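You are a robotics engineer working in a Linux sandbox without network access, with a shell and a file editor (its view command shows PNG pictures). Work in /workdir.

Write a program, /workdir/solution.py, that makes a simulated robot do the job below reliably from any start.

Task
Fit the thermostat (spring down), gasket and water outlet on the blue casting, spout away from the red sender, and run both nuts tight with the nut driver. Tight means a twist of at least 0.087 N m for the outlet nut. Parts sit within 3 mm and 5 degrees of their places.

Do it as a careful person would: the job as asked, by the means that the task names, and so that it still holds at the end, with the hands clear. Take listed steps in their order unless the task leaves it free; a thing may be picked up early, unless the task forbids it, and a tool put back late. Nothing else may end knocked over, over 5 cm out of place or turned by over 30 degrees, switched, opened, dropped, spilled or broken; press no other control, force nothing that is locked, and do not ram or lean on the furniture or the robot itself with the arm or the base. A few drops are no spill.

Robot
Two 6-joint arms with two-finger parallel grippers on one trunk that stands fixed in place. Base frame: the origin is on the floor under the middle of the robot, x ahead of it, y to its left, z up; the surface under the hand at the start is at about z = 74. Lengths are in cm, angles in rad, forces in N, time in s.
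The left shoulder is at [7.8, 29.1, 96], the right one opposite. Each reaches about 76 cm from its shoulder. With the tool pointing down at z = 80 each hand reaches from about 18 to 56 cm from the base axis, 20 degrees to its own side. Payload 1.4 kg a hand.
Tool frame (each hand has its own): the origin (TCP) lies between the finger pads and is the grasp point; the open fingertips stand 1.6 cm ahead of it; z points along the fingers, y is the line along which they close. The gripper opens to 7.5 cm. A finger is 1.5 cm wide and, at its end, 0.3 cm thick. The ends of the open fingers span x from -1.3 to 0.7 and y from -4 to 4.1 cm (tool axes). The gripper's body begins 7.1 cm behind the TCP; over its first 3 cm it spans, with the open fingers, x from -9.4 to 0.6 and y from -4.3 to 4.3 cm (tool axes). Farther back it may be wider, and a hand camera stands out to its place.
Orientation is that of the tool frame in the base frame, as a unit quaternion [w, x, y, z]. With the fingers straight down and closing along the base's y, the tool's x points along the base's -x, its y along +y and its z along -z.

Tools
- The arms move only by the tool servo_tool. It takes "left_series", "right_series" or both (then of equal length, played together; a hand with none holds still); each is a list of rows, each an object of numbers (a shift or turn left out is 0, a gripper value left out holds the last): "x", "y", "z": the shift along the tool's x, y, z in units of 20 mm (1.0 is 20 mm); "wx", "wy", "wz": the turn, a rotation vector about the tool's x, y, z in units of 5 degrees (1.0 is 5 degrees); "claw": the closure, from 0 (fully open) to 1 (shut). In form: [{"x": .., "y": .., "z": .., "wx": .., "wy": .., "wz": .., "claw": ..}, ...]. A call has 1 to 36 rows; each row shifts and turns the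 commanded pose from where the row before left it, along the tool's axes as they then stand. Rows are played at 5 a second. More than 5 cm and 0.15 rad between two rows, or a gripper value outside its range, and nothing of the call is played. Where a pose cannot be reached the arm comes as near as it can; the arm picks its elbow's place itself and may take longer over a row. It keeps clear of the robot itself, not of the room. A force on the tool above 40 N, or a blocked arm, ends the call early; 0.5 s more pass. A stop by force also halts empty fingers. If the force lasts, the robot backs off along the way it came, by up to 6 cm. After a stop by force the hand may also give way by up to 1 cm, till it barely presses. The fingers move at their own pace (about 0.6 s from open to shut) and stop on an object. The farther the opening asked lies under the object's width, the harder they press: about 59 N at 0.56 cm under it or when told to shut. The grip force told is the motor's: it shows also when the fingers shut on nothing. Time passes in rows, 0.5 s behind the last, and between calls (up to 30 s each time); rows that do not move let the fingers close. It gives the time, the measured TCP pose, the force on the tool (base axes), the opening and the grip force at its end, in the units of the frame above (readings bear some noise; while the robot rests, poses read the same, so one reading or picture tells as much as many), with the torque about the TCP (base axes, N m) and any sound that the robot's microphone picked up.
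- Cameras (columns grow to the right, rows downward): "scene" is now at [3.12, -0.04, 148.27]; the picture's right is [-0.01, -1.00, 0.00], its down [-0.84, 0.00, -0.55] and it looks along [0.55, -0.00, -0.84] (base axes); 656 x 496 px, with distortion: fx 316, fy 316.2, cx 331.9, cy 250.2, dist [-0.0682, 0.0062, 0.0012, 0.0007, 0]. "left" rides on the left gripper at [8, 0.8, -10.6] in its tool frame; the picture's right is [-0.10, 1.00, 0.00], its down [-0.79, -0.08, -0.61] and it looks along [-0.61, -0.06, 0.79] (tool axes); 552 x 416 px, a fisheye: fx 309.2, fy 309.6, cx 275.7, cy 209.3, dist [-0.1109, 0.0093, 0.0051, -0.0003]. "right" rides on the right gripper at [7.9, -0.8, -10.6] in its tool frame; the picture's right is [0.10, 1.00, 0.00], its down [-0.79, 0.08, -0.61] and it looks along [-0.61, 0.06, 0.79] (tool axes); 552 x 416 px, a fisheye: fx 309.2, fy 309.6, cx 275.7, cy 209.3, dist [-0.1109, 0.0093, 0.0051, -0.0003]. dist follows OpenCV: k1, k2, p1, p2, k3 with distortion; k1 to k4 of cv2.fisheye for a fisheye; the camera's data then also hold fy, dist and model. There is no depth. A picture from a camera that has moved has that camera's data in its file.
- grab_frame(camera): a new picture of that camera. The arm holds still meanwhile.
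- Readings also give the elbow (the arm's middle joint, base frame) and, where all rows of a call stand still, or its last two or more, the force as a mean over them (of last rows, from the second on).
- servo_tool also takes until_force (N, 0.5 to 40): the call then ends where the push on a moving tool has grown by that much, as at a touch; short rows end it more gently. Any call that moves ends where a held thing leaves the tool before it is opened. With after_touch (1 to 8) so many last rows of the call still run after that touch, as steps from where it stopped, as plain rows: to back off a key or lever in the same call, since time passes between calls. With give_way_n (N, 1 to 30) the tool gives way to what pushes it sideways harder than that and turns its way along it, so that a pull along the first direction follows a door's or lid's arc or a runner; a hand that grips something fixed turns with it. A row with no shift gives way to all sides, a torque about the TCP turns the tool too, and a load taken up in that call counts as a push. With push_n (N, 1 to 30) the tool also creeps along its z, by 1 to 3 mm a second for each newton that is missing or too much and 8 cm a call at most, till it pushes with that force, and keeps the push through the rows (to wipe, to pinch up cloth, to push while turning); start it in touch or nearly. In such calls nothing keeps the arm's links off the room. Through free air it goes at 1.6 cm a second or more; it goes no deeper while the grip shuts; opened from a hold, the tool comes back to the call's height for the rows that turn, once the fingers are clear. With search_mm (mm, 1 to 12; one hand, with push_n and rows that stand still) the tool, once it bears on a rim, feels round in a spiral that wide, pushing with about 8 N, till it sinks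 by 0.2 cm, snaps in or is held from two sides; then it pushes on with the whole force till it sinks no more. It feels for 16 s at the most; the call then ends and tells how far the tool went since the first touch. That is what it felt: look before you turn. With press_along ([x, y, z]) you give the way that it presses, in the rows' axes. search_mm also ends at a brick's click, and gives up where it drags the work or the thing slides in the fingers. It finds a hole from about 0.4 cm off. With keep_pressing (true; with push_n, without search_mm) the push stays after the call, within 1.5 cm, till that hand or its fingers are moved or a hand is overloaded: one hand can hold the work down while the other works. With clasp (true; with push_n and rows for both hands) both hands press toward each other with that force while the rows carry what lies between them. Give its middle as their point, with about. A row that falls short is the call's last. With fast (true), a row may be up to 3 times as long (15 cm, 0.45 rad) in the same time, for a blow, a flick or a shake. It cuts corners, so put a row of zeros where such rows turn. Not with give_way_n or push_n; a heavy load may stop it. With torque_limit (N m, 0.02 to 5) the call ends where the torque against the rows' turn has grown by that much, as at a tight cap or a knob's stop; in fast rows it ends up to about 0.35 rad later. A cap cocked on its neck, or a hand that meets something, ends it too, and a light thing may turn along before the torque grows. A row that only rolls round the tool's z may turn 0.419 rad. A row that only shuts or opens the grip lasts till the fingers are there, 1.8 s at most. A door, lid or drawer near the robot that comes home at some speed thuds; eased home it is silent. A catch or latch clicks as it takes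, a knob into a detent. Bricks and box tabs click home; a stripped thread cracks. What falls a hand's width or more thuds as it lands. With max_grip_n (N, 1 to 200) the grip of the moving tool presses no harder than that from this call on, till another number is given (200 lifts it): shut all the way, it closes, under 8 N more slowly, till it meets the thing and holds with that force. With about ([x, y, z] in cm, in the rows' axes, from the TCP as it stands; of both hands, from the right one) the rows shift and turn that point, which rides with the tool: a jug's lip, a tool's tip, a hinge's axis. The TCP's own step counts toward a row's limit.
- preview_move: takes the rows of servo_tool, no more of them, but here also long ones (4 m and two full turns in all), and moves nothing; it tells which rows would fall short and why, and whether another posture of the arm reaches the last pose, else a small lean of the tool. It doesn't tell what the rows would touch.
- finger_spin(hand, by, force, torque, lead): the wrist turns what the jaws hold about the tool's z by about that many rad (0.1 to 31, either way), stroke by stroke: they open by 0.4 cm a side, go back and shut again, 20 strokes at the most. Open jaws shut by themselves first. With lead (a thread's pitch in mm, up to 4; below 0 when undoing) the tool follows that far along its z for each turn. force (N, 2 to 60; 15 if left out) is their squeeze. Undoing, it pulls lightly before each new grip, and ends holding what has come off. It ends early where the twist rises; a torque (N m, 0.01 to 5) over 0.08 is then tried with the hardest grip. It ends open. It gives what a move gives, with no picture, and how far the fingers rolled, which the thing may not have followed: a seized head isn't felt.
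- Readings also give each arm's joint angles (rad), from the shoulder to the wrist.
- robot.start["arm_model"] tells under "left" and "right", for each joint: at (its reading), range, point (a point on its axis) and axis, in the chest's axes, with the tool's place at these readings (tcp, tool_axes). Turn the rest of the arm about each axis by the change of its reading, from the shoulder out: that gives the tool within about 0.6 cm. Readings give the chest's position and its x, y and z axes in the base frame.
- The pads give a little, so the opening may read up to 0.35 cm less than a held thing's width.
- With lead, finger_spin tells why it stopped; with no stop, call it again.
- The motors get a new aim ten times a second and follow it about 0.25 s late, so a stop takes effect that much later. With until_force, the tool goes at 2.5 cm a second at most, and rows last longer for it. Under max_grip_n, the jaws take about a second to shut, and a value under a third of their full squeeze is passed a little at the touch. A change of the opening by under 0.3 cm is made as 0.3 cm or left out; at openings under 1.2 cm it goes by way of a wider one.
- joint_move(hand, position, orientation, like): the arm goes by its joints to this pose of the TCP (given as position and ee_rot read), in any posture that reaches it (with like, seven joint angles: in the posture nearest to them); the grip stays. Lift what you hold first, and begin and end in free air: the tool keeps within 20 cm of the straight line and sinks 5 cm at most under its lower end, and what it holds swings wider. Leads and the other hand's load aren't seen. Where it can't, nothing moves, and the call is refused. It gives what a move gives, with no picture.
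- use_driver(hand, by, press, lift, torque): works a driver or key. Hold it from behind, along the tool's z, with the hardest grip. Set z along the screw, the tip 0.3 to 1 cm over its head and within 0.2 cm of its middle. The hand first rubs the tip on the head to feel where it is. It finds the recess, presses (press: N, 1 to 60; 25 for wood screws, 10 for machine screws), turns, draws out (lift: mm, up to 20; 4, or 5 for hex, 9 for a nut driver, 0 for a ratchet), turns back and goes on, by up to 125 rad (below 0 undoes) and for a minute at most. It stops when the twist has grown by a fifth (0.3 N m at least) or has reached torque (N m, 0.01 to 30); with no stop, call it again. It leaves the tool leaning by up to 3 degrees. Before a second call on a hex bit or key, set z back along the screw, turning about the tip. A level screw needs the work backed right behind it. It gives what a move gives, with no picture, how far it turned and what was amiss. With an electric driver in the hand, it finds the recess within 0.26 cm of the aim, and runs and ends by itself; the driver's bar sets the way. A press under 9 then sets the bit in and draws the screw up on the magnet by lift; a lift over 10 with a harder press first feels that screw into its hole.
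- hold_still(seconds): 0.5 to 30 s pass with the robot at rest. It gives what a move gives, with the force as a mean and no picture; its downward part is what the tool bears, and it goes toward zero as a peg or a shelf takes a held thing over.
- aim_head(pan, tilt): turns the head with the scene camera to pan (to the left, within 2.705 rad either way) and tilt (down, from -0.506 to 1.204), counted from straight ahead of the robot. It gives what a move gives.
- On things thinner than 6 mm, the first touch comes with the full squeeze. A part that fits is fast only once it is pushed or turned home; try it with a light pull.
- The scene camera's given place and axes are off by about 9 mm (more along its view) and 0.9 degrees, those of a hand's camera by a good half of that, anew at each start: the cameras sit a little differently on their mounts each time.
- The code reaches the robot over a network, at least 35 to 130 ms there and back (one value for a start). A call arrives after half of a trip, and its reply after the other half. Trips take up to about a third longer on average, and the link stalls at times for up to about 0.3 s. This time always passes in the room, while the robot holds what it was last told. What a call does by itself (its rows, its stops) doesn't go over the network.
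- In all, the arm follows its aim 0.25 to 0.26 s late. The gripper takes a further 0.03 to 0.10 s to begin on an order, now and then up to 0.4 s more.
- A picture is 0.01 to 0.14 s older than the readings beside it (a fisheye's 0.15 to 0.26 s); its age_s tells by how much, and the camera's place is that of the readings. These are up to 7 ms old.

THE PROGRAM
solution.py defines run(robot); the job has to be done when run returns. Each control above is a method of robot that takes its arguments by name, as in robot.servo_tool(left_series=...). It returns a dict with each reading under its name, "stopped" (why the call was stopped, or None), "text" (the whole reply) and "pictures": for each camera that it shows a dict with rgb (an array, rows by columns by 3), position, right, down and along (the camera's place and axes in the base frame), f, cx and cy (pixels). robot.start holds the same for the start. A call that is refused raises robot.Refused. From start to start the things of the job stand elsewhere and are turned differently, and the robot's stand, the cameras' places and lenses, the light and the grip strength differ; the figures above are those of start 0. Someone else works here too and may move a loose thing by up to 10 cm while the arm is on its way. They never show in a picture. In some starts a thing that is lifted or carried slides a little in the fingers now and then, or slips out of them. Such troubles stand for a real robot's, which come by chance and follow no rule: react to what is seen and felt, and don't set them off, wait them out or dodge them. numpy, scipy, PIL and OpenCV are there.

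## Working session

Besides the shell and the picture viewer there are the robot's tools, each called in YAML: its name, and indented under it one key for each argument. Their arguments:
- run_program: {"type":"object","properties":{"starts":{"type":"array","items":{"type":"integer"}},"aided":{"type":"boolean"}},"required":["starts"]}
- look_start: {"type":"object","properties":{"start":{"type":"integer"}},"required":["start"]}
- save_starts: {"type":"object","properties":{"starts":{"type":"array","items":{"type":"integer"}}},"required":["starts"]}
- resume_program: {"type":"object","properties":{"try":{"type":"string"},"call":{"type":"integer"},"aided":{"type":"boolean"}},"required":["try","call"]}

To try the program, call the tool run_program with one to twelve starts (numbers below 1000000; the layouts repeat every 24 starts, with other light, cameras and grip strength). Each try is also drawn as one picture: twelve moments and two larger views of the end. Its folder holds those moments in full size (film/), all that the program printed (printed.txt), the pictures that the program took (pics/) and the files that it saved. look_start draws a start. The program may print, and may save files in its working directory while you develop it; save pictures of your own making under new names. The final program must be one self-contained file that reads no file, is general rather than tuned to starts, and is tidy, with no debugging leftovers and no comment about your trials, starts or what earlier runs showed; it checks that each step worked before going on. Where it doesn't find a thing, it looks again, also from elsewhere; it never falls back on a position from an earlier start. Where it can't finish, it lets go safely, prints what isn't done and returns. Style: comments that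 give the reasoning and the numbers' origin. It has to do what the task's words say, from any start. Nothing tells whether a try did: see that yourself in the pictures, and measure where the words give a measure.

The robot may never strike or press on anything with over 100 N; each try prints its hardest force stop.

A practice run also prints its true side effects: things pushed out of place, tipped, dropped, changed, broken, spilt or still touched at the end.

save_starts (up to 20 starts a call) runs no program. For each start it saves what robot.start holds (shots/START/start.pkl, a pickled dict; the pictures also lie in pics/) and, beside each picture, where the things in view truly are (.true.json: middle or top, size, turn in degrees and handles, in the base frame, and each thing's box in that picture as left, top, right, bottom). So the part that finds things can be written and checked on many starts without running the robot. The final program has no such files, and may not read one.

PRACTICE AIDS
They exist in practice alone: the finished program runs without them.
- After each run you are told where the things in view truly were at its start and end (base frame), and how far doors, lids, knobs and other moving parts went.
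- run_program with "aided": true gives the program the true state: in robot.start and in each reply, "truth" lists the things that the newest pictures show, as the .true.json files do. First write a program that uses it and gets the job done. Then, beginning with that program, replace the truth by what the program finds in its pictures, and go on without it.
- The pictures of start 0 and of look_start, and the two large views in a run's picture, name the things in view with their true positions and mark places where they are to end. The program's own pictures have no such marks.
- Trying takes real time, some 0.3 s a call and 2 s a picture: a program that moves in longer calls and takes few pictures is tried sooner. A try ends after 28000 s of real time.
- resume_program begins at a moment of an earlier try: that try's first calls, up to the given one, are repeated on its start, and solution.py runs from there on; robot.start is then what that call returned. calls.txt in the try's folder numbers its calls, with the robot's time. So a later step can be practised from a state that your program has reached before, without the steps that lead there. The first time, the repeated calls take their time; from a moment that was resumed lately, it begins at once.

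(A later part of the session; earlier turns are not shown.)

```bash
cd /workdir && cat src/20_vision.py models.src
```

```text
# ---------------------------------------------------------------- shapes

def ring(radius, z=0.0, n=24, start=0.0):
    a = start + np.arange(n) * 2 * np.pi / n
    return np.c_[radius * np.cos(a), radius * np.sin(a), np.full(n, float(z))]


def lathe(profile, n=24, start=0.0):
    """Corner points of a body of revolution; the profile lists (radius, z)."""
    return np.vstack([ring(r, z, n, start) for r, z in profile])


def box(xs, ys, zs):
    return np.array([[x, y, z] for x in xs for y in ys for z in zs], float)


def spaced(line, step):
    """Evenly spaced points along a polyline, with their directions."""
    legs = np.diff(line, axis=0)
    ends = np.r_[0, np.cumsum(np.linalg.norm(legs, axis=1))]
    n = max(1, round(ends[-1] / step))
    s = (np.arange(n) + 0.5) * ends[-1] / n
    i = np.searchsorted(ends, s) - 1
    return line[i] + unit(legs[i]) * (s - ends[i])[:, None], unit(legs[i])


class Shape:
    """Convex solids, which hide things and are in the way, and the edges by which a camera knows them."""

    def __init__(self, step=0.15):
        self.step = step
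        self.solids = []                  # (planes, middle, radius, corners)
        self.edges = np.zeros((0, 18))    # point, direction, two face normals, outward, sharp, paint, solid

    def _note(self, points, along, a, b, out, sharp, paint, solid):
        n = len(points)
        columns = [np.broadcast_to(c, (n, 3)) for c in (points, along, a, b, out)]
        self.edges = np.vstack([self.edges, np.column_stack(columns + [np.broadcast_to(c, n) for c in (sharp, paint, solid)])])

    def solid(self, corners, paint=None, creases=False, step=None):
        """Add a convex solid. With a paint its outline is looked for, with creases its sharp edges too."""
        hull = ConvexHull(corners)
        corners = hull.points
        middle = (corners.min(0) + corners.max(0)) / 2
        planes = hull.equations[np.unique(hull.equations.round(4), axis=0, return_index=True)[1]]
        self.solids.append((planes, middle, np.linalg.norm(corners - middle, axis=1).max(), corners[hull.vertices]))
        if paint is not None:
            face, side = np.nonzero(hull.neighbors > np.arange(len(hull.simplices))[:, None])
            a, b = hull.equations[face, :3], hull.equations[hull.neighbors[face, side], :3]
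            start, end = corners[hull.simplices[face, (side + 1) % 3]], corners[hull.simplices[face, (side + 2) % 3]]
            cos = (a * b).sum(1)
            count = np.where(cos < 0.99999, np.maximum(1, np.linalg.norm(end - start, axis=1) // (step or self.step)), 0).astype(int)
            i = np.repeat(np.arange(len(count)), count)
            s = (np.arange(len(i)) - np.repeat(np.cumsum(count) - count, count) + 0.5) / count[i]
            self._note(start[i] + (end - start)[i] * s[:, None], unit(end - start)[i], a[i], b[i], unit(a + b)[i],
                       creases & (cos[i] < 0.7), paint, len(self.solids) - 1)
        return self

    def line(self, points, normal, paint=0, closed=True, flip=False):
        """Add an edge drawn on the last solid's face; the paint lies to its left, or with flip to its right."""
        points = np.asarray(points, float)
        p, along = spaced(np.vstack([points, points[:1]]) if closed else points, self.step)
        self._note(p, along, normal, normal, np.cross(along, normal) * (-1 if flip else 1), True, paint, len(self.solids) - 1)
        return self

    def placed(self, t):
        moved = Shape(self.step)
        rot, p = t[:3, :3], t[:3, 3]
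        for planes, middle, radius, corners in self.solids:
            normals = planes[:, :3] @ rot.T
            moved.solids.append((np.c_[normals, planes[:, 3] - normals @ p], apply(t, middle), radius, apply(t, corners)))
        moved.edges = self.edges.copy()
        moved.edges[:, :15] = (self.edges[:, :15].reshape(-1, 3) @ rot.T).reshape(-1, 15)
        moved.edges[:, :3] += p
        return moved

    def __add__(self, other):
        both = Shape(self.step)
        both.solids = self.solids + other.solids
        both.edges = np.vstack([self.edges, other.edges])
        both.edges[len(self.edges):, 17] += len(self.solids)
        return both

    def outline(self, eye):
        """The edges that face an eye: outlines, and sharp edges seen from both sides."""
        e = self.edges
        look = unit(eye - e[:, :3])
        a, b = (e[:, 6:9] * look).sum(1), (e[:, 9:12] * look).sum(1)
        rim = (a > 0) != (b > 0)
        keep = rim | ((e[:, 15] > 0) & (np.minimum(a, b) > 0.12))
        e = e[keep]
        e[~rim[keep] & (a != b)[keep], 16] = ANY         # a crease has the same paint on both sides
        return e

    def hides(self, points, eye, owner=None, margin=-0.03):
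        """Which points have a solid (grown by the margin) between them and the eye."""
        hidden = np.zeros(len(points), bool)
        rays = points - eye
        length = np.linalg.norm(rays, axis=1) + 1e-9
        for k, (planes, middle, radius, _) in enumerate(self.solids):
            nearest = np.clip(rays @ (middle - eye) / length ** 2, 0, 1)
            near = ~hidden & (np.linalg.norm(eye + rays * nearest[:, None] - middle, axis=1) < radius + margin)
            if owner is not None:
                near &= owner != k
            if near.any():
                outside, rate = planes[:, :3] @ eye + planes[:, 3] - margin, rays[near] @ planes[:, :3].T
                s = -outside / np.where(rate == 0, 1e-12, rate)
                hidden[near] = np.where(rate < 0, s, 0).max(1).clip(0) < np.where(rate >= 0, s, 1).min(1).clip(None, 1)
        return hidden

    def clearance(self, points, limit=7.0):
        """For each point, about how far it is outside all solids (negative inside), up to a limit."""
        flat = np.reshape(points, (-1, 3))
        least = np.full(len(flat), limit)
        low, high = flat.min(0) - limit, flat.max(0) + limit
        for planes, _, _, corners in self.solids:
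            a, b = corners.min(0), corners.max(0)
            if (a < high).all() and (b > low).all():
                off = np.linalg.norm(np.maximum(0, np.maximum(a - flat, flat - b)), axis=1)
                near = np.flatnonzero(off < least.clip(1e-9))
                depth = (flat[near] @ planes[:, :3].T + planes[:, 3]).max(1)
                least[near] = np.minimum(least[near], np.where(off[near] > 0, np.maximum(depth, off[near]), depth))
        return least.reshape(np.shape(points)[:-1])


# ---------------------------------------------------------------- pictures

def sample(image, uv):
    """Bilinear look-up at any array of pixel places."""
    flat = np.nan_to_num(uv).reshape(-1, 2).astype(np.float32)
    grid = np.vstack([flat, np.zeros((-len(flat) % 1024, 2), np.float32)]).reshape(-1, 1024, 2)
    values = cv2.remap(image, grid, None, cv2.INTER_LINEAR, borderMode=cv2.BORDER_REPLICATE)
    return values.reshape((-1,) + image.shape[2:])[:len(flat)].reshape(uv.shape[:-1] + image.shape[2:])


def ramp(x, low, high):
    return np.clip((x - low) / (high - low), 0, 1)


ANY, WOOD, BLUE, GREEN, BRASS, GREY, BROWN, RED, DARK = range(9)


class View:
    """A picture with its lens, the camera's pose and whatever stands in front of it."""

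    def __init__(self, picture):
        self.rgb = picture['rgb'].astype(np.float32)
        axes = np.c_[picture['right'], picture['down'], picture['along']]
        self.told = frame(picture['position'], Rotation.from_matrix(axes).as_matrix())
        self.pose = self.told
        self.focal = np.array([picture['f'], picture.get('fy', picture['f'])])
        self.middle = np.array([picture['cx'], picture['cy']])
        self.dist = np.array(picture.get('dist', np.zeros(5)), float)
        self.fisheye = picture.get('model') == 'fisheye'
        self.screen = Shape()             # the own hand, in the camera's frame
        self.balance = np.ones(3, np.float32)
        self.maps = {}

    @property
    def eye(self):
        return self.pose[:3, 3]

    def paint(self, paint, blur=0.0):
        """How much each pixel looks like a paint (0 to 1). Colours are told by hue alone, so shade doesn't matter."""
        if not self.maps:
            r, g, b = cv2.split(cv2.GaussianBlur(self.rgb, (0, 0), 0.6) * self.balance)
            total = r + g + b + 8
            warm, yellow = (r - g) / total, (g - b) / total
            # The limits lie midway between the hues of the things: wood is at (0.06, 0.10), the mat at (-0.08, 0.09).
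            self.maps = {(p, 0.0): m.astype(np.float32) for p, m in {
                WOOD: ramp(warm, -0.02, 0.02) * ramp(warm, 0.15, 0.11) * ramp(yellow, 0.03, 0.06) * ramp(yellow, 0.24, 0.18),
                BLUE: ramp(yellow, -0.02, -0.08),
                GREEN: ramp(warm, -0.11, -0.17) * ramp(yellow, 0.06, 0.12),
                BRASS: ramp(yellow, 0.17, 0.25) * ramp(warm, -0.05, 0.0),
                GREY: ramp(yellow, 0.075, 0.04) * ramp(yellow, -0.07, -0.03) * ramp(abs(warm - 0.01), 0.07, 0.04),
                BROWN: ramp(warm, 0.09, 0.14) * ramp(warm, 0.35, 0.28) * ramp(yellow, 0.2, 0.15),
                RED: ramp(warm, 0.25, 0.35),
                DARK: ramp(total / cv2.dilate(total, np.ones((15, 15))), 0.7, 0.4)}.items()}
        if (paint, blur) not in self.maps:
            self.maps[paint, blur] = cv2.GaussianBlur(self.maps[paint, 0.0], (0, 0), blur)
        return self.maps[paint, blur]

    def lens(self, p):
        k = self.dist
        if self.fisheye:
            r = np.hypot(p[..., 0], p[..., 1]) + 1e-12
            t = np.arctan2(r, p[..., 2])
            bent = t * np.polyval([k[3], k[2], k[1], k[0], 1], t * t)
            return p[..., :2] * (bent / r)[..., None] * self.focal + self.middle
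        x, y = (np.clip(p[..., i] / np.maximum(p[..., 2], 1e-3), -1.6, 1.6) for i in (0, 1))
        r2 = x * x + y * y
        g = 1 + r2 * (k[0] + r2 * (k[1] + r2 * k[4]))
        return np.stack([x * g + 2 * k[2] * x * y + k[3] * (r2 + 2 * x * x),
                         y * g + k[2] * (r2 + 2 * y * y) + 2 * k[3] * x * y], -1) * self.focal + self.middle

    def pixels(self, points):
        return self.lens((np.asarray(points, float) - self.eye) @ self.pose[:3, :3])

    def rays(self, uv):
        """Unit rays through pixels, by iterating the lens."""
        want = (np.reshape(uv, (-1, 2)) - self.middle) / self.focal
        guess = want.copy()
        for _ in range(20):
            r = np.linalg.norm(guess, axis=1, keepdims=True) + 1e-12
            ray = np.c_[guess * np.sin(r) / r, np.cos(r)] if self.fisheye else unit(np.c_[guess, np.ones(len(guess))])
            guess += want - (self.lens(ray) - self.middle) / self.focal
        return ray @ self.pose[:3, :3].T

    def on_level(self, uv, z):
        rays = self.rays(uv)
        return self.eye + rays * ((z - self.eye[2]) / np.minimum(rays[:, 2], -1e-3))[:, None]

    def inside(self, uv, border=4):
        # A fisheye's picture is a disc of 0.93 focal lengths in radius.
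        within = (uv > border).all(-1) & (uv < np.array(self.rgb.shape[1::-1]) - 1 - border).all(-1)
        return within & (np.linalg.norm((uv - self.middle) / self.focal, axis=-1) < (0.9 if self.fisheye else 1.3))

    def shows(self, points, others=None):
        """Which points are in the picture and not behind the own hand or the other things."""
        points = np.reshape(points, (-1, 3))
        seen = self.inside(self.pixels(points)) & ~self.screen.hides(apply(inv(self.pose), points), np.zeros(3), margin=0.08)
        return seen if others is None else seen & ~others.hides(points, self.eye)

    def edges_of(self, shape, t, others=None, cell=3.0):
        """The edges of a shape at pose t that this picture should show, about one per cell of pixels."""
        eye = apply(inv(t), self.eye)
        e = shape.outline(eye)
        uv = self.pixels(apply(t, e[:, :3]))
        keep = np.flatnonzero(self.inside(uv))
        e = e[keep[np.unique((uv[keep] // cell) @ [1, 1000], return_index=True)[1]]]
        e = e[~shape.hides(e[:, :3], eye, e[:, 17])]
        return e[self.shows(apply(t, e[:, :3]), others)]

    def normals(self, edges, t):
        """Where edges fall in the picture, and their outward normals there."""
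        p = apply(t, edges[:, :3])
        uv = self.pixels(p)
        along = unit(self.pixels(p + 0.01 * edges[:, 3:6] @ t[:3, :3].T) - uv)
        normal = np.c_[along[:, 1], -along[:, 0]]
        out = self.pixels(p + 0.01 * edges[:, 12:15] @ t[:3, :3].T) - uv
        return uv, normal * np.where((normal * out).sum(1) < 0, -1, 1)[:, None]

    def steps(self, uv, normal, paints, reach):
        """The strongest steps in colour along each normal: their offsets (px) and strengths."""
        s = np.arange(-np.ceil(reach) - 1, np.ceil(reach) + 1.1, 0.5)
        along = np.c_[-normal[:, 1], normal[:, 0]][:, None]
        places = uv[:, None] + s[:, None] * normal[:, None]
        profile = sum(sample(self.rgb, places + k * along) for k in (-0.8, 0, 0.8)) / 3
        slope = np.linalg.norm(profile[:, 2:] - profile[:, :-2], axis=2)
        a, b, c = slope[:, :-2], slope[:, 1:-1], slope[:, 2:]
        offset = s[2:-2] + 0.25 * (a - c) / np.minimum(a - 2 * b + c, -1e-6)
        # Below 3 grey levels a pixel a step is grain; beyond some 20 it is no surer for being stronger.
        strength = np.where((b >= a) & (b > c), ramp(b, 2.5, 6) * (0.4 + 0.6 * b / (b + 12)), 0)
        for paint in np.unique(paints[paints != ANY]):
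            like = sample(self.paint(int(paint)), places[paints == paint])
            like = np.pad(like, ((0, 0), (2, 2)), 'edge')
            strength[paints == paint] *= 0.3 + 0.7 * ramp(like[:, :-8] - like[:, 8:], 0, 0.4)
        best = np.argsort(-strength, axis=1)[:, :3 if reach < 5 else 5]
        return np.take_along_axis(offset, best, 1), np.take_along_axis(strength, best, 1)


class Fit:
    """A pose found by edges: its change x from the guess, the covariance of x, and the share of edges met."""

    def __init__(self, pose, x, cov, share, count):
        self.pose, self.x, self.cov, self.share, self.count = pose, x, cov, share, count


def covariance(spread):
    return (np.diag(np.square(spread)) if np.ndim(spread) == 1 else spread) + 1e-10 * np.eye(6)


def fit_edges(shape, guess, views, prior, others=None, start=None, widest=6.0, weigh=None):
    """Slide a shape's edges onto the pictures' edges. The pose is guess @ screw(x), with x ~ N(0, prior)."""
    prior = covariance(prior)
    stiff = np.linalg.inv(prior)
    x = np.zeros(6) if start is None else np.array(start, float)
    cov, share, count = prior, 0.0, 0
    reaches = [r for r in (14, 9, 6, 4, 3, 2) if r <= widest] + [2, 1.5]
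    for k, reach in enumerate(reaches):
        t = guess @ screw(x)
        if k in (0, len(reaches) - 3):
            edges = [v.edges_of(shape, t, others) for v in views]
        nudged = [guess @ screw(x + 1e-4 * d) for d in np.eye(6)]
        jac, offsets, strengths, weights = [], [], [], []
        for v, e in zip(views, edges):
            if len(e):
                uv, normal = v.normals(e, t)
                jac.append(np.stack([((v.pixels(apply(n, e[:, :3])) - uv) * normal).sum(1) * 1e4 for n in nudged], 1))
                offset, strength = v.steps(uv, normal, e[:, 16], reach)
                offsets.append(offset)
                strengths.append(strength)
                weights.append(np.ones(len(e)) if weigh is None else weigh(e))
        if not jac:
            break
        jac, offsets, strengths, weights = (np.concatenate(a) for a in (jac, offsets, strengths, weights))
        dx = np.zeros(6)
        for width in np.geomspace(0.6 * reach, max(0.3 * reach, 0.55), 4):
            # Each edge point is shared among its candidate steps and the chance that none is right.
            match = strengths * np.exp(-0.5 * ((offsets - (jac @ dx)[:, None]) / width) ** 2)
            total = match.sum(1)
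            aim = (match * offsets).sum(1) / (total + 1e-9)
            # Neighbouring points err alike, so each counts as a reading with an error of 1.2 px.
            w = weights * total / (total + 0.15) / max(1.2, width) ** 2
            info = jac.T @ (jac * w[:, None])
            cov = np.linalg.inv(info + stiff)
            dx = cov @ (jac.T @ (w * aim) - stiff @ x)
        x = x + dx
        met = (strengths * np.exp(-0.5 * ((offsets - (jac @ dx)[:, None]) / 0.7) ** 2)).max(1)
        share, count = np.average(ramp(met, 0.05, 0.45), weights=weights + 1e-9), len(met)
    return Fit(guess @ screw(x), x, cov, share, count)


def search_paint(shape, guess, views, prior, others=None):
    """Draw many poses from the prior and close in on those whose outline has the right colours on its inside.

    Returns the best change x from the guess (see fit_edges) and its score, from 0 to 1."""
    root = np.linalg.cholesky(covariance(prior))
    parts = []
    for v in views:
        e = v.edges_of(shape, guess, others)
        e = e[e[:, 16] != ANY]
        e = e[::len(e) // 400 + 1]
        if len(e):
            uv, normal = v.normals(e, guess)
            rate = np.stack([(v.pixels(apply(guess @ screw(1e-3 * d), e[:, :3])) - uv) * 1e3 for d in root.T])
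            parts += [(v, int(p), uv[i], normal[i], rate[:, i]) for p in np.unique(e[:, 16]) for i in [e[:, 16] == p]]
    if not parts:
        return np.zeros(6), 0.0
    reach = np.sqrt(np.median(np.concatenate([(rate ** 2).sum((0, 2)) for *_, rate in parts])))
    size = np.sqrt(np.concatenate([uv for _, _, uv, *_ in parts]).var(0).sum())
    dice = np.random.default_rng(0)
    z, spread = np.zeros((1, 6)), 1.3
    while True:
        z = np.vstack([z, z[dice.integers(len(z), size=1500)] + spread * dice.normal(size=(1500, 6))])
        blur = float(np.clip(round(min(0.3 * reach * spread, 0.3 * size)), 1, 10))
        score = 0
        for v, paint, uv, normal, rate in parts:
            places = uv + np.tensordot(z, rate, 1)
            colour = v.paint(paint, blur)
            score += (sample(colour, places - 1.5 * blur * normal) - sample(colour, places + 1.5 * blur * normal)).sum(1)
        score = score / sum(len(uv) for _, _, uv, *_ in parts)
        best = np.argsort(-score + 0.003 * (z * z).sum(1))[:20]
        z, spread = z[best], 0.6 * spread
        if reach * spread < 1.0:
            return root @ z[0], score[best[0]]


def locate(shape, guess, views, prior, others=None, weigh=None, draws=6):
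    """Fit edges from several beginnings, since parallel edges a few pixels apart can trap a single fit."""
    prior = covariance(prior)
    starts = [None, search_paint(shape, guess, views, prior, others)[0]]
    starts += list(np.random.default_rng(1).multivariate_normal(np.zeros(6), prior, draws))
    fits = [fit_edges(shape, guess, views, prior, others, x, 4, weigh) for x in starts]
    most = max(f.count for f in fits)
    return max(fits, key=lambda f: f.share * min(f.count, 0.8 * most) - 0.3 * f.x @ np.linalg.solve(prior, f.x))


# ---------------------------------------------------------------- the things of the job
# All sizes are in cm and were measured by fitting these outlines to close pictures. The board's frame has
# its origin in the middle of the casting's face, x away from the red sender and y along the two studs.

TABLE, BOARD_TOP = -7.0, -5.5
STUD_Y, STUD_TOP = 4.6, 1.55
GASKET_THICK, FLANGE_THICK, NUT_HIGH = 0.15, 0.7, 0.88
HOLDER = np.array([-3.5, -29.0, -2.5])
SEAT = -0.2


def lozenge(z):
    return np.vstack([ring(3.7, z, 48), ring(1.2, z) + STUD_Y * Y, ring(1.2, z) - STUD_Y * Y])


def lozenge_line(z):
    points = lozenge(z)
    return points[ConvexHull(points[:, :2]).vertices]


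def pillow(x, y, low, high, r):
    """A box with rounded edges."""
    ball = lathe([(r * np.cos(a), r * np.sin(a)) for a in np.radians([-90, -50, -15, 15, 50, 90])], 8, np.pi / 8)
    return (box((r - x, x - r), (r - y, y - r), (low + r, high - r))[:, None] + ball).reshape(-1, 3)


def make_board():
    s = Shape(0.3).solid(box((-10, 20), (-34, 34), (TABLE, BOARD_TOP)), WOOD, True, 0.8)
    s.line(box((-9.55, -7.9), (-8.5, 8.5), [BOARD_TOP])[[0, 2, 3, 1]], Z, DARK)             # the label
    for side in (-1, 1):                                                                  # cleats, rails, pegs
        s.solid(box((side * 4.6, side * 5.75), (-5.6, 5.6), (BOARD_TOP, -4.9)), BROWN, True)
        s.solid(box((-2.7, 2.7), (side * 8.1, side * 9.27), (BOARD_TOP, -4.9)), BROWN, True)
        s.solid(box((2.5, 10.5), (22 + side * 2.15, 22 + side * 2.65), (BOARD_TOP, -4.7)), BROWN, True)
        s.solid(lathe([(0.3, BOARD_TOP), (0.3, -5.0)], 8) + [-4.7, -17.5 + 2.5 * side, 0])
    for middle, half, hole in ((np.array([-3.5, 19, -2.7]), 2.6, 1.9), (HOLDER, 2.0, 0.86)):  # two blocks with holes
        s.solid(box((-half, half), (-half, half), (BOARD_TOP - middle[2], 0)) + middle, BROWN, True)
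        s.line(ring(hole) + middle, Z, ANY)
    return s


def make_casting(bare):
    s = Shape(0.2).solid(pillow(4.5, 8.0, BOARD_TOP, -4.35, 0.3), BLUE, step=0.3)
    s.solid(pillow(3.9, 6.87, BOARD_TOP, -3.0, 0.5), ANY, step=0.3)
    for profile, n, paint in (([(0.95, 3.5), (0.95, 4.6)], 6, BRASS), ([(0.7, 4.6), (0.7, 5.85)], 16, RED)):
        s.solid(apply(turn(Y, -np.pi / 2), lathe(profile, n, np.pi / 6)) - 2.0 * Z, paint)  # the sender
    s.solid(apply(turn(X, -np.pi / 2), lathe([(0.8, 5.6), (0.8, 9.9)], 16)) - 2.05 * Z, BRASS)
    s.solid(np.vstack([lozenge(-3.2), lozenge(0)]), ANY, True)
    if bare:
        s.line(ring(2.8, 0, 48), Z, BLUE).line(ring(1.85, SEAT, 48), Z, ANY)
    for side in (-1, 1):
        s.solid(lathe([(0.29, 0), (0.28, 1.47), (0.2, STUD_TOP)], 12) + side * STUD_Y * Y, ANY, step=0.1)
    return s


def make_thermostat():
    """The origin is in the underside of the flange; the spring hangs below."""
    s = Shape(0.1).solid(lathe([(1.27, -2.2), (1.27, 0)]), ANY)
    s.solid(lathe([(0.5, -2.5), (1.8, 0)]))
    s.solid(lathe([(2.66, 0), (2.69, 0.14)], 48), BRASS)
    s.solid(lathe([(1.55, 0.14), (1.55, 1.06)], 32), ANY, True)
    return s.solid(lathe([(1.0, 1.06), (0.5, 1.8)], 8))


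def make_gasket():
    s = Shape(0.12)
    for part in np.array_split(np.arange(48), 8):
        a = np.r_[part, part[-1] + 1] * np.pi / 24
        rays = np.c_[np.cos(a), np.sin(a), 0 * a]
        planes = ConvexHull(lozenge(0)[:, :2]).equations
        outer = 1 / (rays[:, :2] @ planes[:, :2].T / -planes[:, 2]).max(1)
        flat = np.vstack([rays * 2.55, rays * outer[:, None] * 0.97])
        s.solid(np.vstack([flat + 0.05 * Z, flat + 0.1 * Z]))
    s.line(lozenge_line(GASKET_THICK / 2), Z, GREEN).line(ring(2.36, GASKET_THICK / 2, 48), Z, GREEN, flip=True)
    for side in (-1, 1):
        s.line(ring(0.33, GASKET_THICK / 2, 16) + side * STUD_Y * Y, Z, GREEN, flip=True)
    return s


def make_outlet():
    """The origin is in the underside of the flange; the spout points along x."""
    s = Shape(0.15).solid(np.vstack([lozenge(0), lozenge(FLANGE_THICK)]), GREY, True)
    for side in (-1, 1):
        s.line(ring(0.35, FLANGE_THICK, 16) + side * STUD_Y * Y, Z, ANY)
    s.solid(lathe([(2.61, FLANGE_THICK), (2.61, 2.45), (2.36, 3.2), (1.9, 3.6), (1.0, 3.95)], 32), ANY)
    spout = shift(0.8, 0, 3.55) @ turn(Y, 1.08)
    s.solid(apply(spout, lathe([(1.47, 0), (1.47, 5.5)])), GREY)
    return s.solid(apply(spout, lathe([(1.47, 4.75), (1.63, 5.08), (1.47, 5.54)])), GREY)


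def make_nut():
    """The origin is in its middle; two flats face along y."""
    s = Shape(0.06).solid(lathe([(0.585, -NUT_HIGH / 2), (0.585, NUT_HIGH / 2)], 6), BRASS, True)
    return s.line(ring(0.32, NUT_HIGH / 2, 16), Z, ANY).line(ring(0.32, -NUT_HIGH / 2, 16), -Z, ANY)


def make_driver():
    """The origin is in the mouth of the socket; two flats of the handle face along y."""
    s = Shape(0.12).solid(lathe([(«0.75», 0), («0.75», «1.86»), (0.44, «2.22»)]), ANY)
    s.solid(lathe([(0.44, 2.0), (0.44, 4.1)], 12), ANY)
    return s.solid(lathe([(0.96, 4.02), (1.71, 4.86), (1.71, 9.34), (1.23, 9.8)], 6), BRASS)


# A finger is a wedge with a flat front at x = 0.72: its thickness and its rear edge along the tool's z.
FINGER_Z = np.array([1.6, 0.6, -0.4, -1.4, -2.4, -3.4, -4.4, -5.4, -6.2])
FINGER_THICK = np.array([«0.28», «0.4», «0.56», «0.75», «1.16», «1.57», «1.99», «2.4», «2.49»])
FINGER_BACK = np.array([«-0.75», «-1.43», «-2.23», «-2.86», «-3.5», «-4.17», «-4.88», -6.1, -8.0])


def make_fingers(opening):
    """Both fingers in the tool's frame. Only the edges that the hand's own camera sees well are noted."""
    s = Shape(0.1)
    for side in (-1, 1):
        outer = np.c_[np.full(9, 0.72), side * (opening / 2 + FINGER_THICK), FINGER_Z]
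        inner = np.c_[np.full(9, 0.72), np.full(9, side * (opening / 2 + «0.08»)), FINGER_Z]
        rear = np.c_[FINGER_BACK, inner[:, 1], FINGER_Z]
        for part in (slice(0, 4), slice(3, 9)):
            s.solid(np.vstack([outer[part], inner[part], rear[part], rear[part] + side * 0.2 * Y]))
        for line in (outer, rear[:7], np.array([inner[0], rear[0]]), np.array([outer[0], inner[0]])):
            s.line(line, unit([0.6, 0, -0.8]), ANY, closed=False)
    return s


def make_palm():
    return Shape().solid(box((-9.4, 0.9), (-6.5, 6.5), (-10.0, -6.3)))


BOARD, CASTING, BARE_CASTING = make_board(), make_casting(False), make_casting(True)
THERMOSTAT, GASKET, OUTLET, NUT, DRIVER = make_thermostat(), make_gasket(), make_outlet(), make_nut(), make_driver()
PALM = make_palm()
```

```bash
cd /workdir && cat src/40_estimate.py src/50_hand.py src/60_bench.py
```

```text
# ---------------------------------------------------------------- where a hand truly is

class Estimate:
    """A Kalman filter for the errors of one arm, in the board's frame.

    The motors' readings miss the true hand by degrees. The errors are: a fixed offset in each joint, a slack in each
    joint that changes as it moves, the camera's seat on the hand, and where the arm's foot stands."""

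    OFFSET, SLACK, SEAT, FOOT = (slice(6 * i, 6 * i + 6) for i in range(4))
    PLAY = np.array([0.12, 0.15, 0.2, 0.3, 0.3, 0.3]) * DEG

    def __init__(self, arm, mount, board):
        self.arm, self.nominal_mount = arm, mount
        self.foot = inv(board) @ frame(arm.root)
        self.x = np.zeros(24)
        spread = np.r_[np.array([1, 1.2, 1.5, 2.5, 2.5, 2.5]) * DEG, self.PLAY, [0.45] * 3, [0.5 * DEG] * 3,
                       1.5, 1.5, 0.4, 0.15 * DEG, 0.15 * DEG, DEG]
        self.cov = np.diag(spread ** 2)

    def base(self, x=None):
        x = self.x if x is None else x
        return self.foot @ screw(x[self.FOOT]) @ frame(-self.arm.root)

    def tool(self, q, x=None):
        x = self.x if x is None else x
        return self.base(x) @ self.arm.forward(q + x[self.OFFSET] + x[self.SLACK])

    def mount(self, x=None):
        return self.nominal_mount @ screw((self.x if x is None else x)[self.SEAT])

    def angles(self, poses):
        """The readings at which the tool truly has these poses."""
        return self.arm.inverse(inv(self.base()) @ poses) - self.x[self.OFFSET] - self.x[self.SLACK]

    def moved(self, change):
        """The slack is forgotten as the joints move."""
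        keep = np.ones(24)
        keep[self.SLACK] = np.exp(-(abs(change) + 0.3 * abs(change).max()) / 0.3)
        self.x *= keep
        self.cov *= np.outer(keep, keep)
        self.cov[self.SLACK, self.SLACK] += np.diag(self.PLAY ** 2 * (1 - keep[self.SLACK] ** 2))

    def rates(self, relative):
        back = inv(relative(self.x))
        return np.stack([unscrew(back @ relative(self.x + 1e-5 * d)) * 1e5 for d in np.eye(24)], 1)

    def learn(self, relative, measure, noise):
        """relative(x) is a shape's pose as the camera would see it; measure(prior) gives a Fit about that, or None."""
        rates, before = self.rates(relative), relative(self.x)
        prior = rates @ self.cov @ rates.T + covariance(noise)
        fit = measure(prior)
        if fit is not None:
            gain = self.cov @ rates.T @ np.linalg.inv(prior)
            found = before @ screw(fit.x)
            # The first corrections are large, so a second step takes up what the linear one leaves.
            self.x += gain @ fit.x
            self.x += gain @ unscrew(inv(relative(self.x)) @ found) * (np.linalg.norm(fit.x[:3]) > 0.5)
            self.cov -= gain @ (prior - fit.cov) @ gain.T
        return fit


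# ---------------------------------------------------------------- a hand

WIDEST = 7.5


def hand_balls(opening):
    """Balls (x, y, z, radius; tool frame) that cover the hand; the radii include a margin, the least at the tips."""
    zs = np.array([1.6, 1.1, 0.6, 0.1, -0.4, -1.4, -2.4, -3.4, -4.4, -5.4, -6.4])
    thick, back = np.interp(-zs, -FINGER_Z, FINGER_THICK), np.interp(-zs, -FINGER_Z, FINGER_BACK)
    balls = [[0.72 + s * (b - 0.72), side * (opening / 2 + out * t * (1 - 0.6 * s)), z, 0.06 * (1.6 - z)]
             for z, t, b in zip(zs, thick, back) for side in (-1, 1) for s in (0, 0.5, 1) for out in (0, 1)]
    balls += [[x, y, -8.3, 2.2] for x in (-8, -4.4, -0.8) for y in (-3.5, 0, 3.5)]      # palm
    balls += [[-4.4, 0, z, 5.0] for z in (-13, -17, -21)]                               # wrist
    balls += [[x, 0, -12, 1.8] for x in (2, 4, 6)] + [[9, 0, -11.8, 3.3]]               # camera on its stalk
    return np.array(balls)


def pinch(point, heading, lean, depth):
    """The tool's pose with its fingertips `depth` below a point that lies midway across the pads."""
    x, z = np.r_[0.72, 0.72, FINGER_BACK[:6]], np.r_[-6, 1.6, FINGER_Z[:6]]
    ahead, up = z * np.sin(lean) - x * np.cos(lean), -x * np.sin(lean) - z * np.cos(lean)
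    low = up.argmin()
    level = up[low] + depth
    middle = (np.interp(level, up[low::-1], ahead[low::-1]) + np.interp(level, up[low:], ahead[low:])) / 2
    return frame(point) @ turn(Z, heading) @ shift(-middle, 0, -level) @ turn(Y, -lean) @ DOWN


def raised(t, height):
    return shift(0, 0, height) @ t


def eased(n):
    """Shares of a way for n rows that start and stop softly."""
    return (1 - np.cos(np.arange(1, n + 1) * np.pi / n)) / 2


class Hand:
    """One arm. Poses are those of the true tool in the board's frame, unless they are called read or sent."""

    def __init__(self, robot, side):
        self.robot, self.side = robot, side
        self.arm = Linkage(robot.start['arm_model'][side], robot.start['chest position'])
        self.estimate = self.q = self.held = self.grip = None
        self.take(robot.start)
        self.sent = self.read
        self.mount = inv(self.read) @ View(robot.start['pictures'][side]).told
        outward = np.sign(self.arm.root[1])
        self.rest = self.arm.inverse(tool_pose([25, 42 * outward, 98], 0.5 * outward, 0))
        self.finger_looks = 0

    @property
    def pose(self):
        return self.estimate.tool(self.q)

    def note(self, read):
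        q = self.arm.inverse(read)
        if np.isfinite(q).all():
            if self.estimate:
                self.estimate.moved(q - self.q)
            self.read, self.q = read, q

    def take(self, reply):
        w, x, y, z = reply[self.side + '_ee_rot']
        self.note(frame(reply[self.side + '_position'], Rotation.from_quat([x, y, z, w]).as_matrix()))
        self.opening = reply[self.side + '_opening']
        self.force, self.torque = np.array(reply[self.side + '_ft_force']), np.array(reply[self.side + '_torque'])
        self.reply = reply

    # -- moving

    def play(self, sent, openings=None, **options):
        """Send poses as rows; returns why the robot stopped early, or None."""
        rows = []
        for pose, opening in zip(sent, np.broadcast_to(np.array(openings), len(sent))):
            step = unscrew(inv(self.sent) @ pose)
            rows.append(dict(zip(('x', 'y', 'z', 'wx', 'wy', 'wz'), np.r_[step[:3] / 2, step[3:] / (5 * DEG)].tolist())))
            if opening is not None:
                rows[-1]['claw'] = float(np.clip(1 - opening / WIDEST, 0, 1))
            self.sent = pose
        for i in range(0, len(rows), 36):
            self.take(self.robot.servo_tool(**{self.side + '_series': rows[i:i + 36]}, **options))
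            if self.reply['stopped']:
                break
        # Rows count from the robot's own aim, which it moves when it stops or can't reach.
        if self.reply['stopped']:
            self.sent = self.read
        return self.reply['stopped']

    def commands(self, poses):
        angles = self.estimate.angles(np.array(poses))
        if self.arm.room(angles).min() < 0:
            raise Failed(f'a pose is out of the {self.side} arm\'s reach')
        return [self.arm.forward(q) for q in angles]

    def swing(self, waypoints, opening=None):
        """Go through joint angles at up to 20 cm and 0.7 rad a second."""
        sent, here = [], self.arm.inverse(self.sent)
        for there in waypoints:
            for n in range(2, 200):
                leg = [self.arm.forward(here + s * (there - here)) for s in np.r_[0, eased(n)]]
                if (np.array([gap(a, b) for a, b in zip(leg, leg[1:])]) < [4.0, 0.14]).all():
                    break
            sent, here = sent + leg[1:], there
        return self.play(sent + sent[-1:], opening)

    def line(self, target, speed=6.0, opening=None, **options):
        """Go straight to a pose at up to `speed` cm a second."""
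        start, end = self.sent, self.commands([target])[0]
        distance, angle = gap(start, end)
        n = int(np.ceil(max(1, 8 * distance / speed, 12 * angle)))
        return self.play([blend(start, end, s) for s in eased(n)] + [end], opening, **options)

    def settle(self, target, within=0.04, tries=4):
        """Friction leaves the arm 1 to 2 mm short of its aim: aim beyond by what is missing."""
        want = self.commands([target])[0]
        for _ in range(tries):
            distance, angle = gap(self.read, want)
            if distance < within and angle < 10 * within * DEG + DEG or distance > 1.0:
                break
            self.play([self.sent @ screw(0.8 * unscrew(inv(self.read) @ want))] * 2)

    def jaws(self, opening, squeeze=200):
        self.play([self.sent] * 5, opening, max_grip_n=squeeze)

    # -- seeing

    def camera(self, x=None):
        return self.estimate.tool(self.q, x) @ self.estimate.mount(x)

    def see_fingers(self, view):
        """The fingers' outline tells how the camera sits on the hand, which is off by up to a centimetre."""
        fingers = make_fingers(self.opening)
        view.pose = self.estimate.mount()

        def measure(prior):
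            start = None
            if not self.finger_looks:
                light = cv2.GaussianBlur(np.log(view.rgb.mean(2) + 10), (0, 0), 1)
                slope = np.hypot(cv2.Sobel(light, -1, 1, 0), cv2.Sobel(light, -1, 0, 1)).clip(0, 0.8)
                shifts = np.stack(np.meshgrid(*[np.arange(-1.44, 1.45, 0.08)] * 3), -1).reshape(-1, 1, 3)
                score = sample(cv2.GaussianBlur(slope, (0, 0), 1), view.pixels(fingers.edges[::5, :3] + shifts)).mean(1)
                start = np.r_[shifts[score.argmax(), 0], 0, 0, 0]
            fit = fit_edges(fingers, np.eye(4), [view], prior, start=start, widest=2 if self.finger_looks else 4)
            return fit if fit.share > 0.6 else None

        if self.estimate.learn(lambda x: inv(self.estimate.mount(x)), measure, [0.03] * 3 + [0.003] * 3):
            self.finger_looks += 1

    def look(self, scenery, others):
        """Take a picture and correct the estimate by where the scenery shows in it."""
        view = View(self.robot.grab_frame(camera=self.side)['pictures'][self.side])
        self.note(view.told @ inv(self.mount))
        if not self.held and self.opening > 4 and self.finger_looks < 8:
            self.see_fingers(view)
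        view.screen = (make_fingers(self.opening) + PALM).placed(inv(self.estimate.mount()))
        view.pose = self.camera()

        def measure(prior):
            # What is near the fingers counts most: errors of the lens then shift both alike.
            tip = self.pose[:3, 3]
            fit = locate(scenery, np.eye(4), [view], prior, others,
                         lambda e: 1 / (0.6 + (np.linalg.norm(e[:, :3] - tip, axis=1) / 20) ** 2))
            return fit if fit.share > 0.5 and fit.count > 80 else None

        view.fit = self.estimate.learn(lambda x: inv(self.camera(x)), measure, [0.01] * 3 + [0.0005] * 3)
        view.pose = self.camera()
        return view


# ---------------------------------------------------------------- the bench as the robot knows it

class Thing:
    """A loose thing. Its grasps are tool poses in its own frame; `foot` is its origin's height when it stands."""

    def __init__(self, name, shape, foot, width, room, squeeze, grasps, drop=0.0):
        self.name, self.shape, self.foot, self.width, self.squeeze = name, shape, foot, width, squeeze
        self.open, self.drop = width + room, drop
        # No grasp in which the open hand would be inside the thing.
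        grasps, balls = np.array(grasps), hand_balls(self.open)
        self.grasps = grasps[(shape.clearance(spread_out(grasps, balls)) - balls[:, 3]).min(1) > 0]
        corners = np.vstack([solid[3] for solid in shape.solids])
        corners = corners[np.unique(np.round(corners / 0.7), axis=0, return_index=True)[1]]
        self.balls = np.c_[corners, np.zeros(len(corners))]
        self.pose = None
        self.fitted = False


def spread_out(poses, balls):
    return np.einsum('nij,bj->nbi', poses[:, :3, :3], balls[:, :3]) + poses[:, None, :3, 3]


def degrees(*args):
    return np.arange(*args) * DEG


def spun(t, step):
    return np.array([t @ turn(Z, a) for a in degrees(0, 360, step)])


def pinches(point, depth, headings, leans):
    return [pinch(point, heading, lean, depth) for heading in headings for lean in leans]


class Bench:
    """Both hands, where everything is, and moving among it."""

    def __init__(self, robot):
        self.robot = robot
        self.hands = [Hand(robot, 'left'), Hand(robot, 'right')]
        self.thermostat = Thing('thermostat', THERMOSTAT, 2.5, 3.1, 1.6, 40,
                                pinches([0, 0, 0.72], 0.45, degrees(0, 360, 15), degrees(-45, 61, 7.5)))
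        # The gasket is taken by its wall, between the rails that it lies on, and lightly.
        self.gasket = Thing('gasket', GASKET, 0.0, 1.35, 1.0, 8, [
            g for a in np.r_[degrees(-20, 21, 10), degrees(160, 201, 10)]
            for g in pinches(apply(turn(Z, a), [3.02, 0, 0.08]), 0.45, [a - 90 * DEG, a + 90 * DEG], degrees(0, 51, 7.5))],
            drop=0.5)
        self.outlet = Thing('outlet', OUTLET, 0.0, 5.2, 1.6, 200,
                            pinches([0, 0, 2.0], 0.95, degrees(0, 360, 10), degrees(0, 61, 7.5)))
        self.nuts = [Thing('nut', NUT, NUT_HIGH / 2, 1.0, 1.2, 30,
                           pinches([0, 0, 0], 0.3, degrees(0, 360, 60), degrees(0, 46, 5))) for _ in range(2)]
        self.driver = Thing('nut driver', DRIVER, 0.0, 2.85, 1.8, 200,
                            pinches([0, 0, 7.4], 2.0, degrees(0, 360, 60), degrees(10, 66, 5)))
        self.things = [self.thermostat, self.gasket, self.outlet, self.driver] + self.nuts
        self.room = Shape()

    def other(self, hand):
        return self.hands[hand is self.hands[0]]

    def set_board(self, board):
        """Start the arms' estimates from the board's pose in the base frame."""
        for hand in self.hands:
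            hand.estimate = Estimate(hand.arm, hand.mount, board)
        # The table, the instruction poster behind the board, and the robot's own beam.
        self.room = Shape().solid(box((-60, 60), (-90, 90), (TABLE - 9, TABLE))).solid(box((20.7, 40), (-23, 23), (TABLE, 25)))
        self.room += Shape().solid(box((0, 17), (-45, 45), (74, 93))).placed(inv(board))

    def loose(self, but=()):
        for hand in self.hands:
            if hand.held:
                hand.held.pose = hand.pose @ hand.grip
        return sum((t.shape.placed(t.pose) for t in self.things if t.pose is not None and not t.fitted and t not in but), Shape())

    def scenery(self):
        """What stays put: the cameras find their own place by it."""
        fitted = [t.shape.placed(t.pose) for t in self.things if t.fitted]
        return sum(fitted, BOARD + (CASTING if fitted else BARE_CASTING))

    def all_but(self, *things):
        rest = [t.shape.placed(t.pose) for t in self.things if t.fitted and t not in things]
        return sum(rest, self.loose(things) + BOARD + CASTING)

    def look(self, hand):
        return hand.look(self.scenery(), self.loose())

    # -- getting about

    def clearances(self, poses, balls, obstacles):
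        return (obstacles.clearance(spread_out(np.asarray(poses), balls)) - balls[:, 3]).min(1)

    def travel(self, hand, target, opening=None):
        """Swing the arm to a pose, over whatever is in the way."""
        balls = hand_balls(max(hand.opening, opening or 0))
        if hand.held:
            balls = np.vstack([balls, np.c_[apply(hand.grip, hand.held.balls[:, :3]), hand.held.balls[:, 3]]])
        obstacles = self.all_but(hand.held) + self.room

        def above(pose, height):
            """Higher up the arm reaches less far, so draw back as well where needed."""
            back = unit((apply(hand.estimate.base(), hand.arm.root) - pose[:3, 3]) * [1, 1, 0])
            angles = hand.estimate.angles(np.array([frame(s * back + height * Z) @ pose for s in range(height + 1)]))
            good = np.flatnonzero(hand.arm.room(angles) > 0.01)
            return [angles[good[0]]] if height and len(good) else []

        goal = hand.estimate.angles(target)
        if hand.arm.room(goal) < 0:
            raise Failed(f'a pose is out of the {hand.side} arm\'s reach')
        needed = min(1.5, self.clearances([hand.pose, target], balls, obstacles).min() - 0.1)
        heights = sorted(((a, b) for a in (0, 4, 9, 15) for b in (0, 4, 9, 15)), key=sum)
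        for way in [above(hand.pose, a) + above(target, b) + [goal] for a, b in heights]:
            path = np.vstack([np.linspace(a, b, int(2 + 50 * abs(a - b).max())) for a, b in zip([hand.q] + way, way)])
            if self.clearances([hand.estimate.tool(q) for q in path], balls, obstacles).min() >= needed:
                if hand.swing(way, opening):
                    raise Failed(f'the {hand.side} arm was stopped on its way')
                return
        raise Failed(f'no free way for the {hand.side} arm')

    def park(self, hand):
        if abs(hand.q - hand.rest).max() > 0.1:
            self.travel(hand, hand.estimate.tool(hand.rest))

    def go(self, hand, target, opening=None):
        self.park(self.other(hand))
        self.travel(hand, target, opening)

    def costs(self, hand, poses, opening, obstacles, hover=3.0):
        """How awkward each tool pose is, with the way down to it; infinite where it can't be had."""
        shape = poses.shape[:-2]
        poses, back = np.unique(poses.reshape(-1, 4, 4).round(3), axis=0, return_inverse=True)
        cost = np.zeros(len(poses))
        for height in (0, hover):
            q = hand.estimate.angles(raised(poses, height))
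            # A nearly straight elbow makes the hand's place uncertain.
            cost += np.where(hand.arm.room(q) > 0.06, 2 * np.maximum(0, 1.0 - q[:, 2] - hand.arm.bend) ** 2
                             + 0.03 * q[:, 5] ** 2 + 0.05 * q[:, 4] ** 2, np.inf)
        good = np.flatnonzero(np.isfinite(cost))
        if len(good):
            balls = hand_balls(opening)
            free = np.minimum(*[self.clearances(raised(poses[good], h), balls, obstacles) for h in (0.35, hover)])
            cost[good] += np.where(free > 0.1, 2 * np.maximum(0, 0.45 - free), np.inf)
        return cost[back.ravel()].reshape(shape)

    def plan(self, thing, goals, hands=None):
        """The hand, grasp and goal with which a thing is best carried to one of the goals, with the cost."""
        obstacles = self.all_but(thing) + self.room
        lean = np.arccos(-thing.grasps[:, 2, 2]) * np.sign(-thing.grasps[:, 2, 0] + 1e-9)
        best = (np.inf, None, None, None)
        for hand in hands or self.hands:
            taking = self.costs(hand, thing.pose @ thing.grasps, thing.open, obstacles) + (lean - 0.45) ** 2
            good = np.flatnonzero(np.isfinite(taking))
            if len(good):
                leaving = raised(goals[:, None] @ thing.grasps[good], thing.drop)
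                cost = taking[good] + self.costs(hand, leaving, thing.width + 0.5, obstacles)
                goal, grasp = np.unravel_index(cost.argmin(), cost.shape)
                if cost.min() < best[0]:
                    best = (cost.min(), hand, thing.grasps[good[grasp]], goals[goal])
        return best
```

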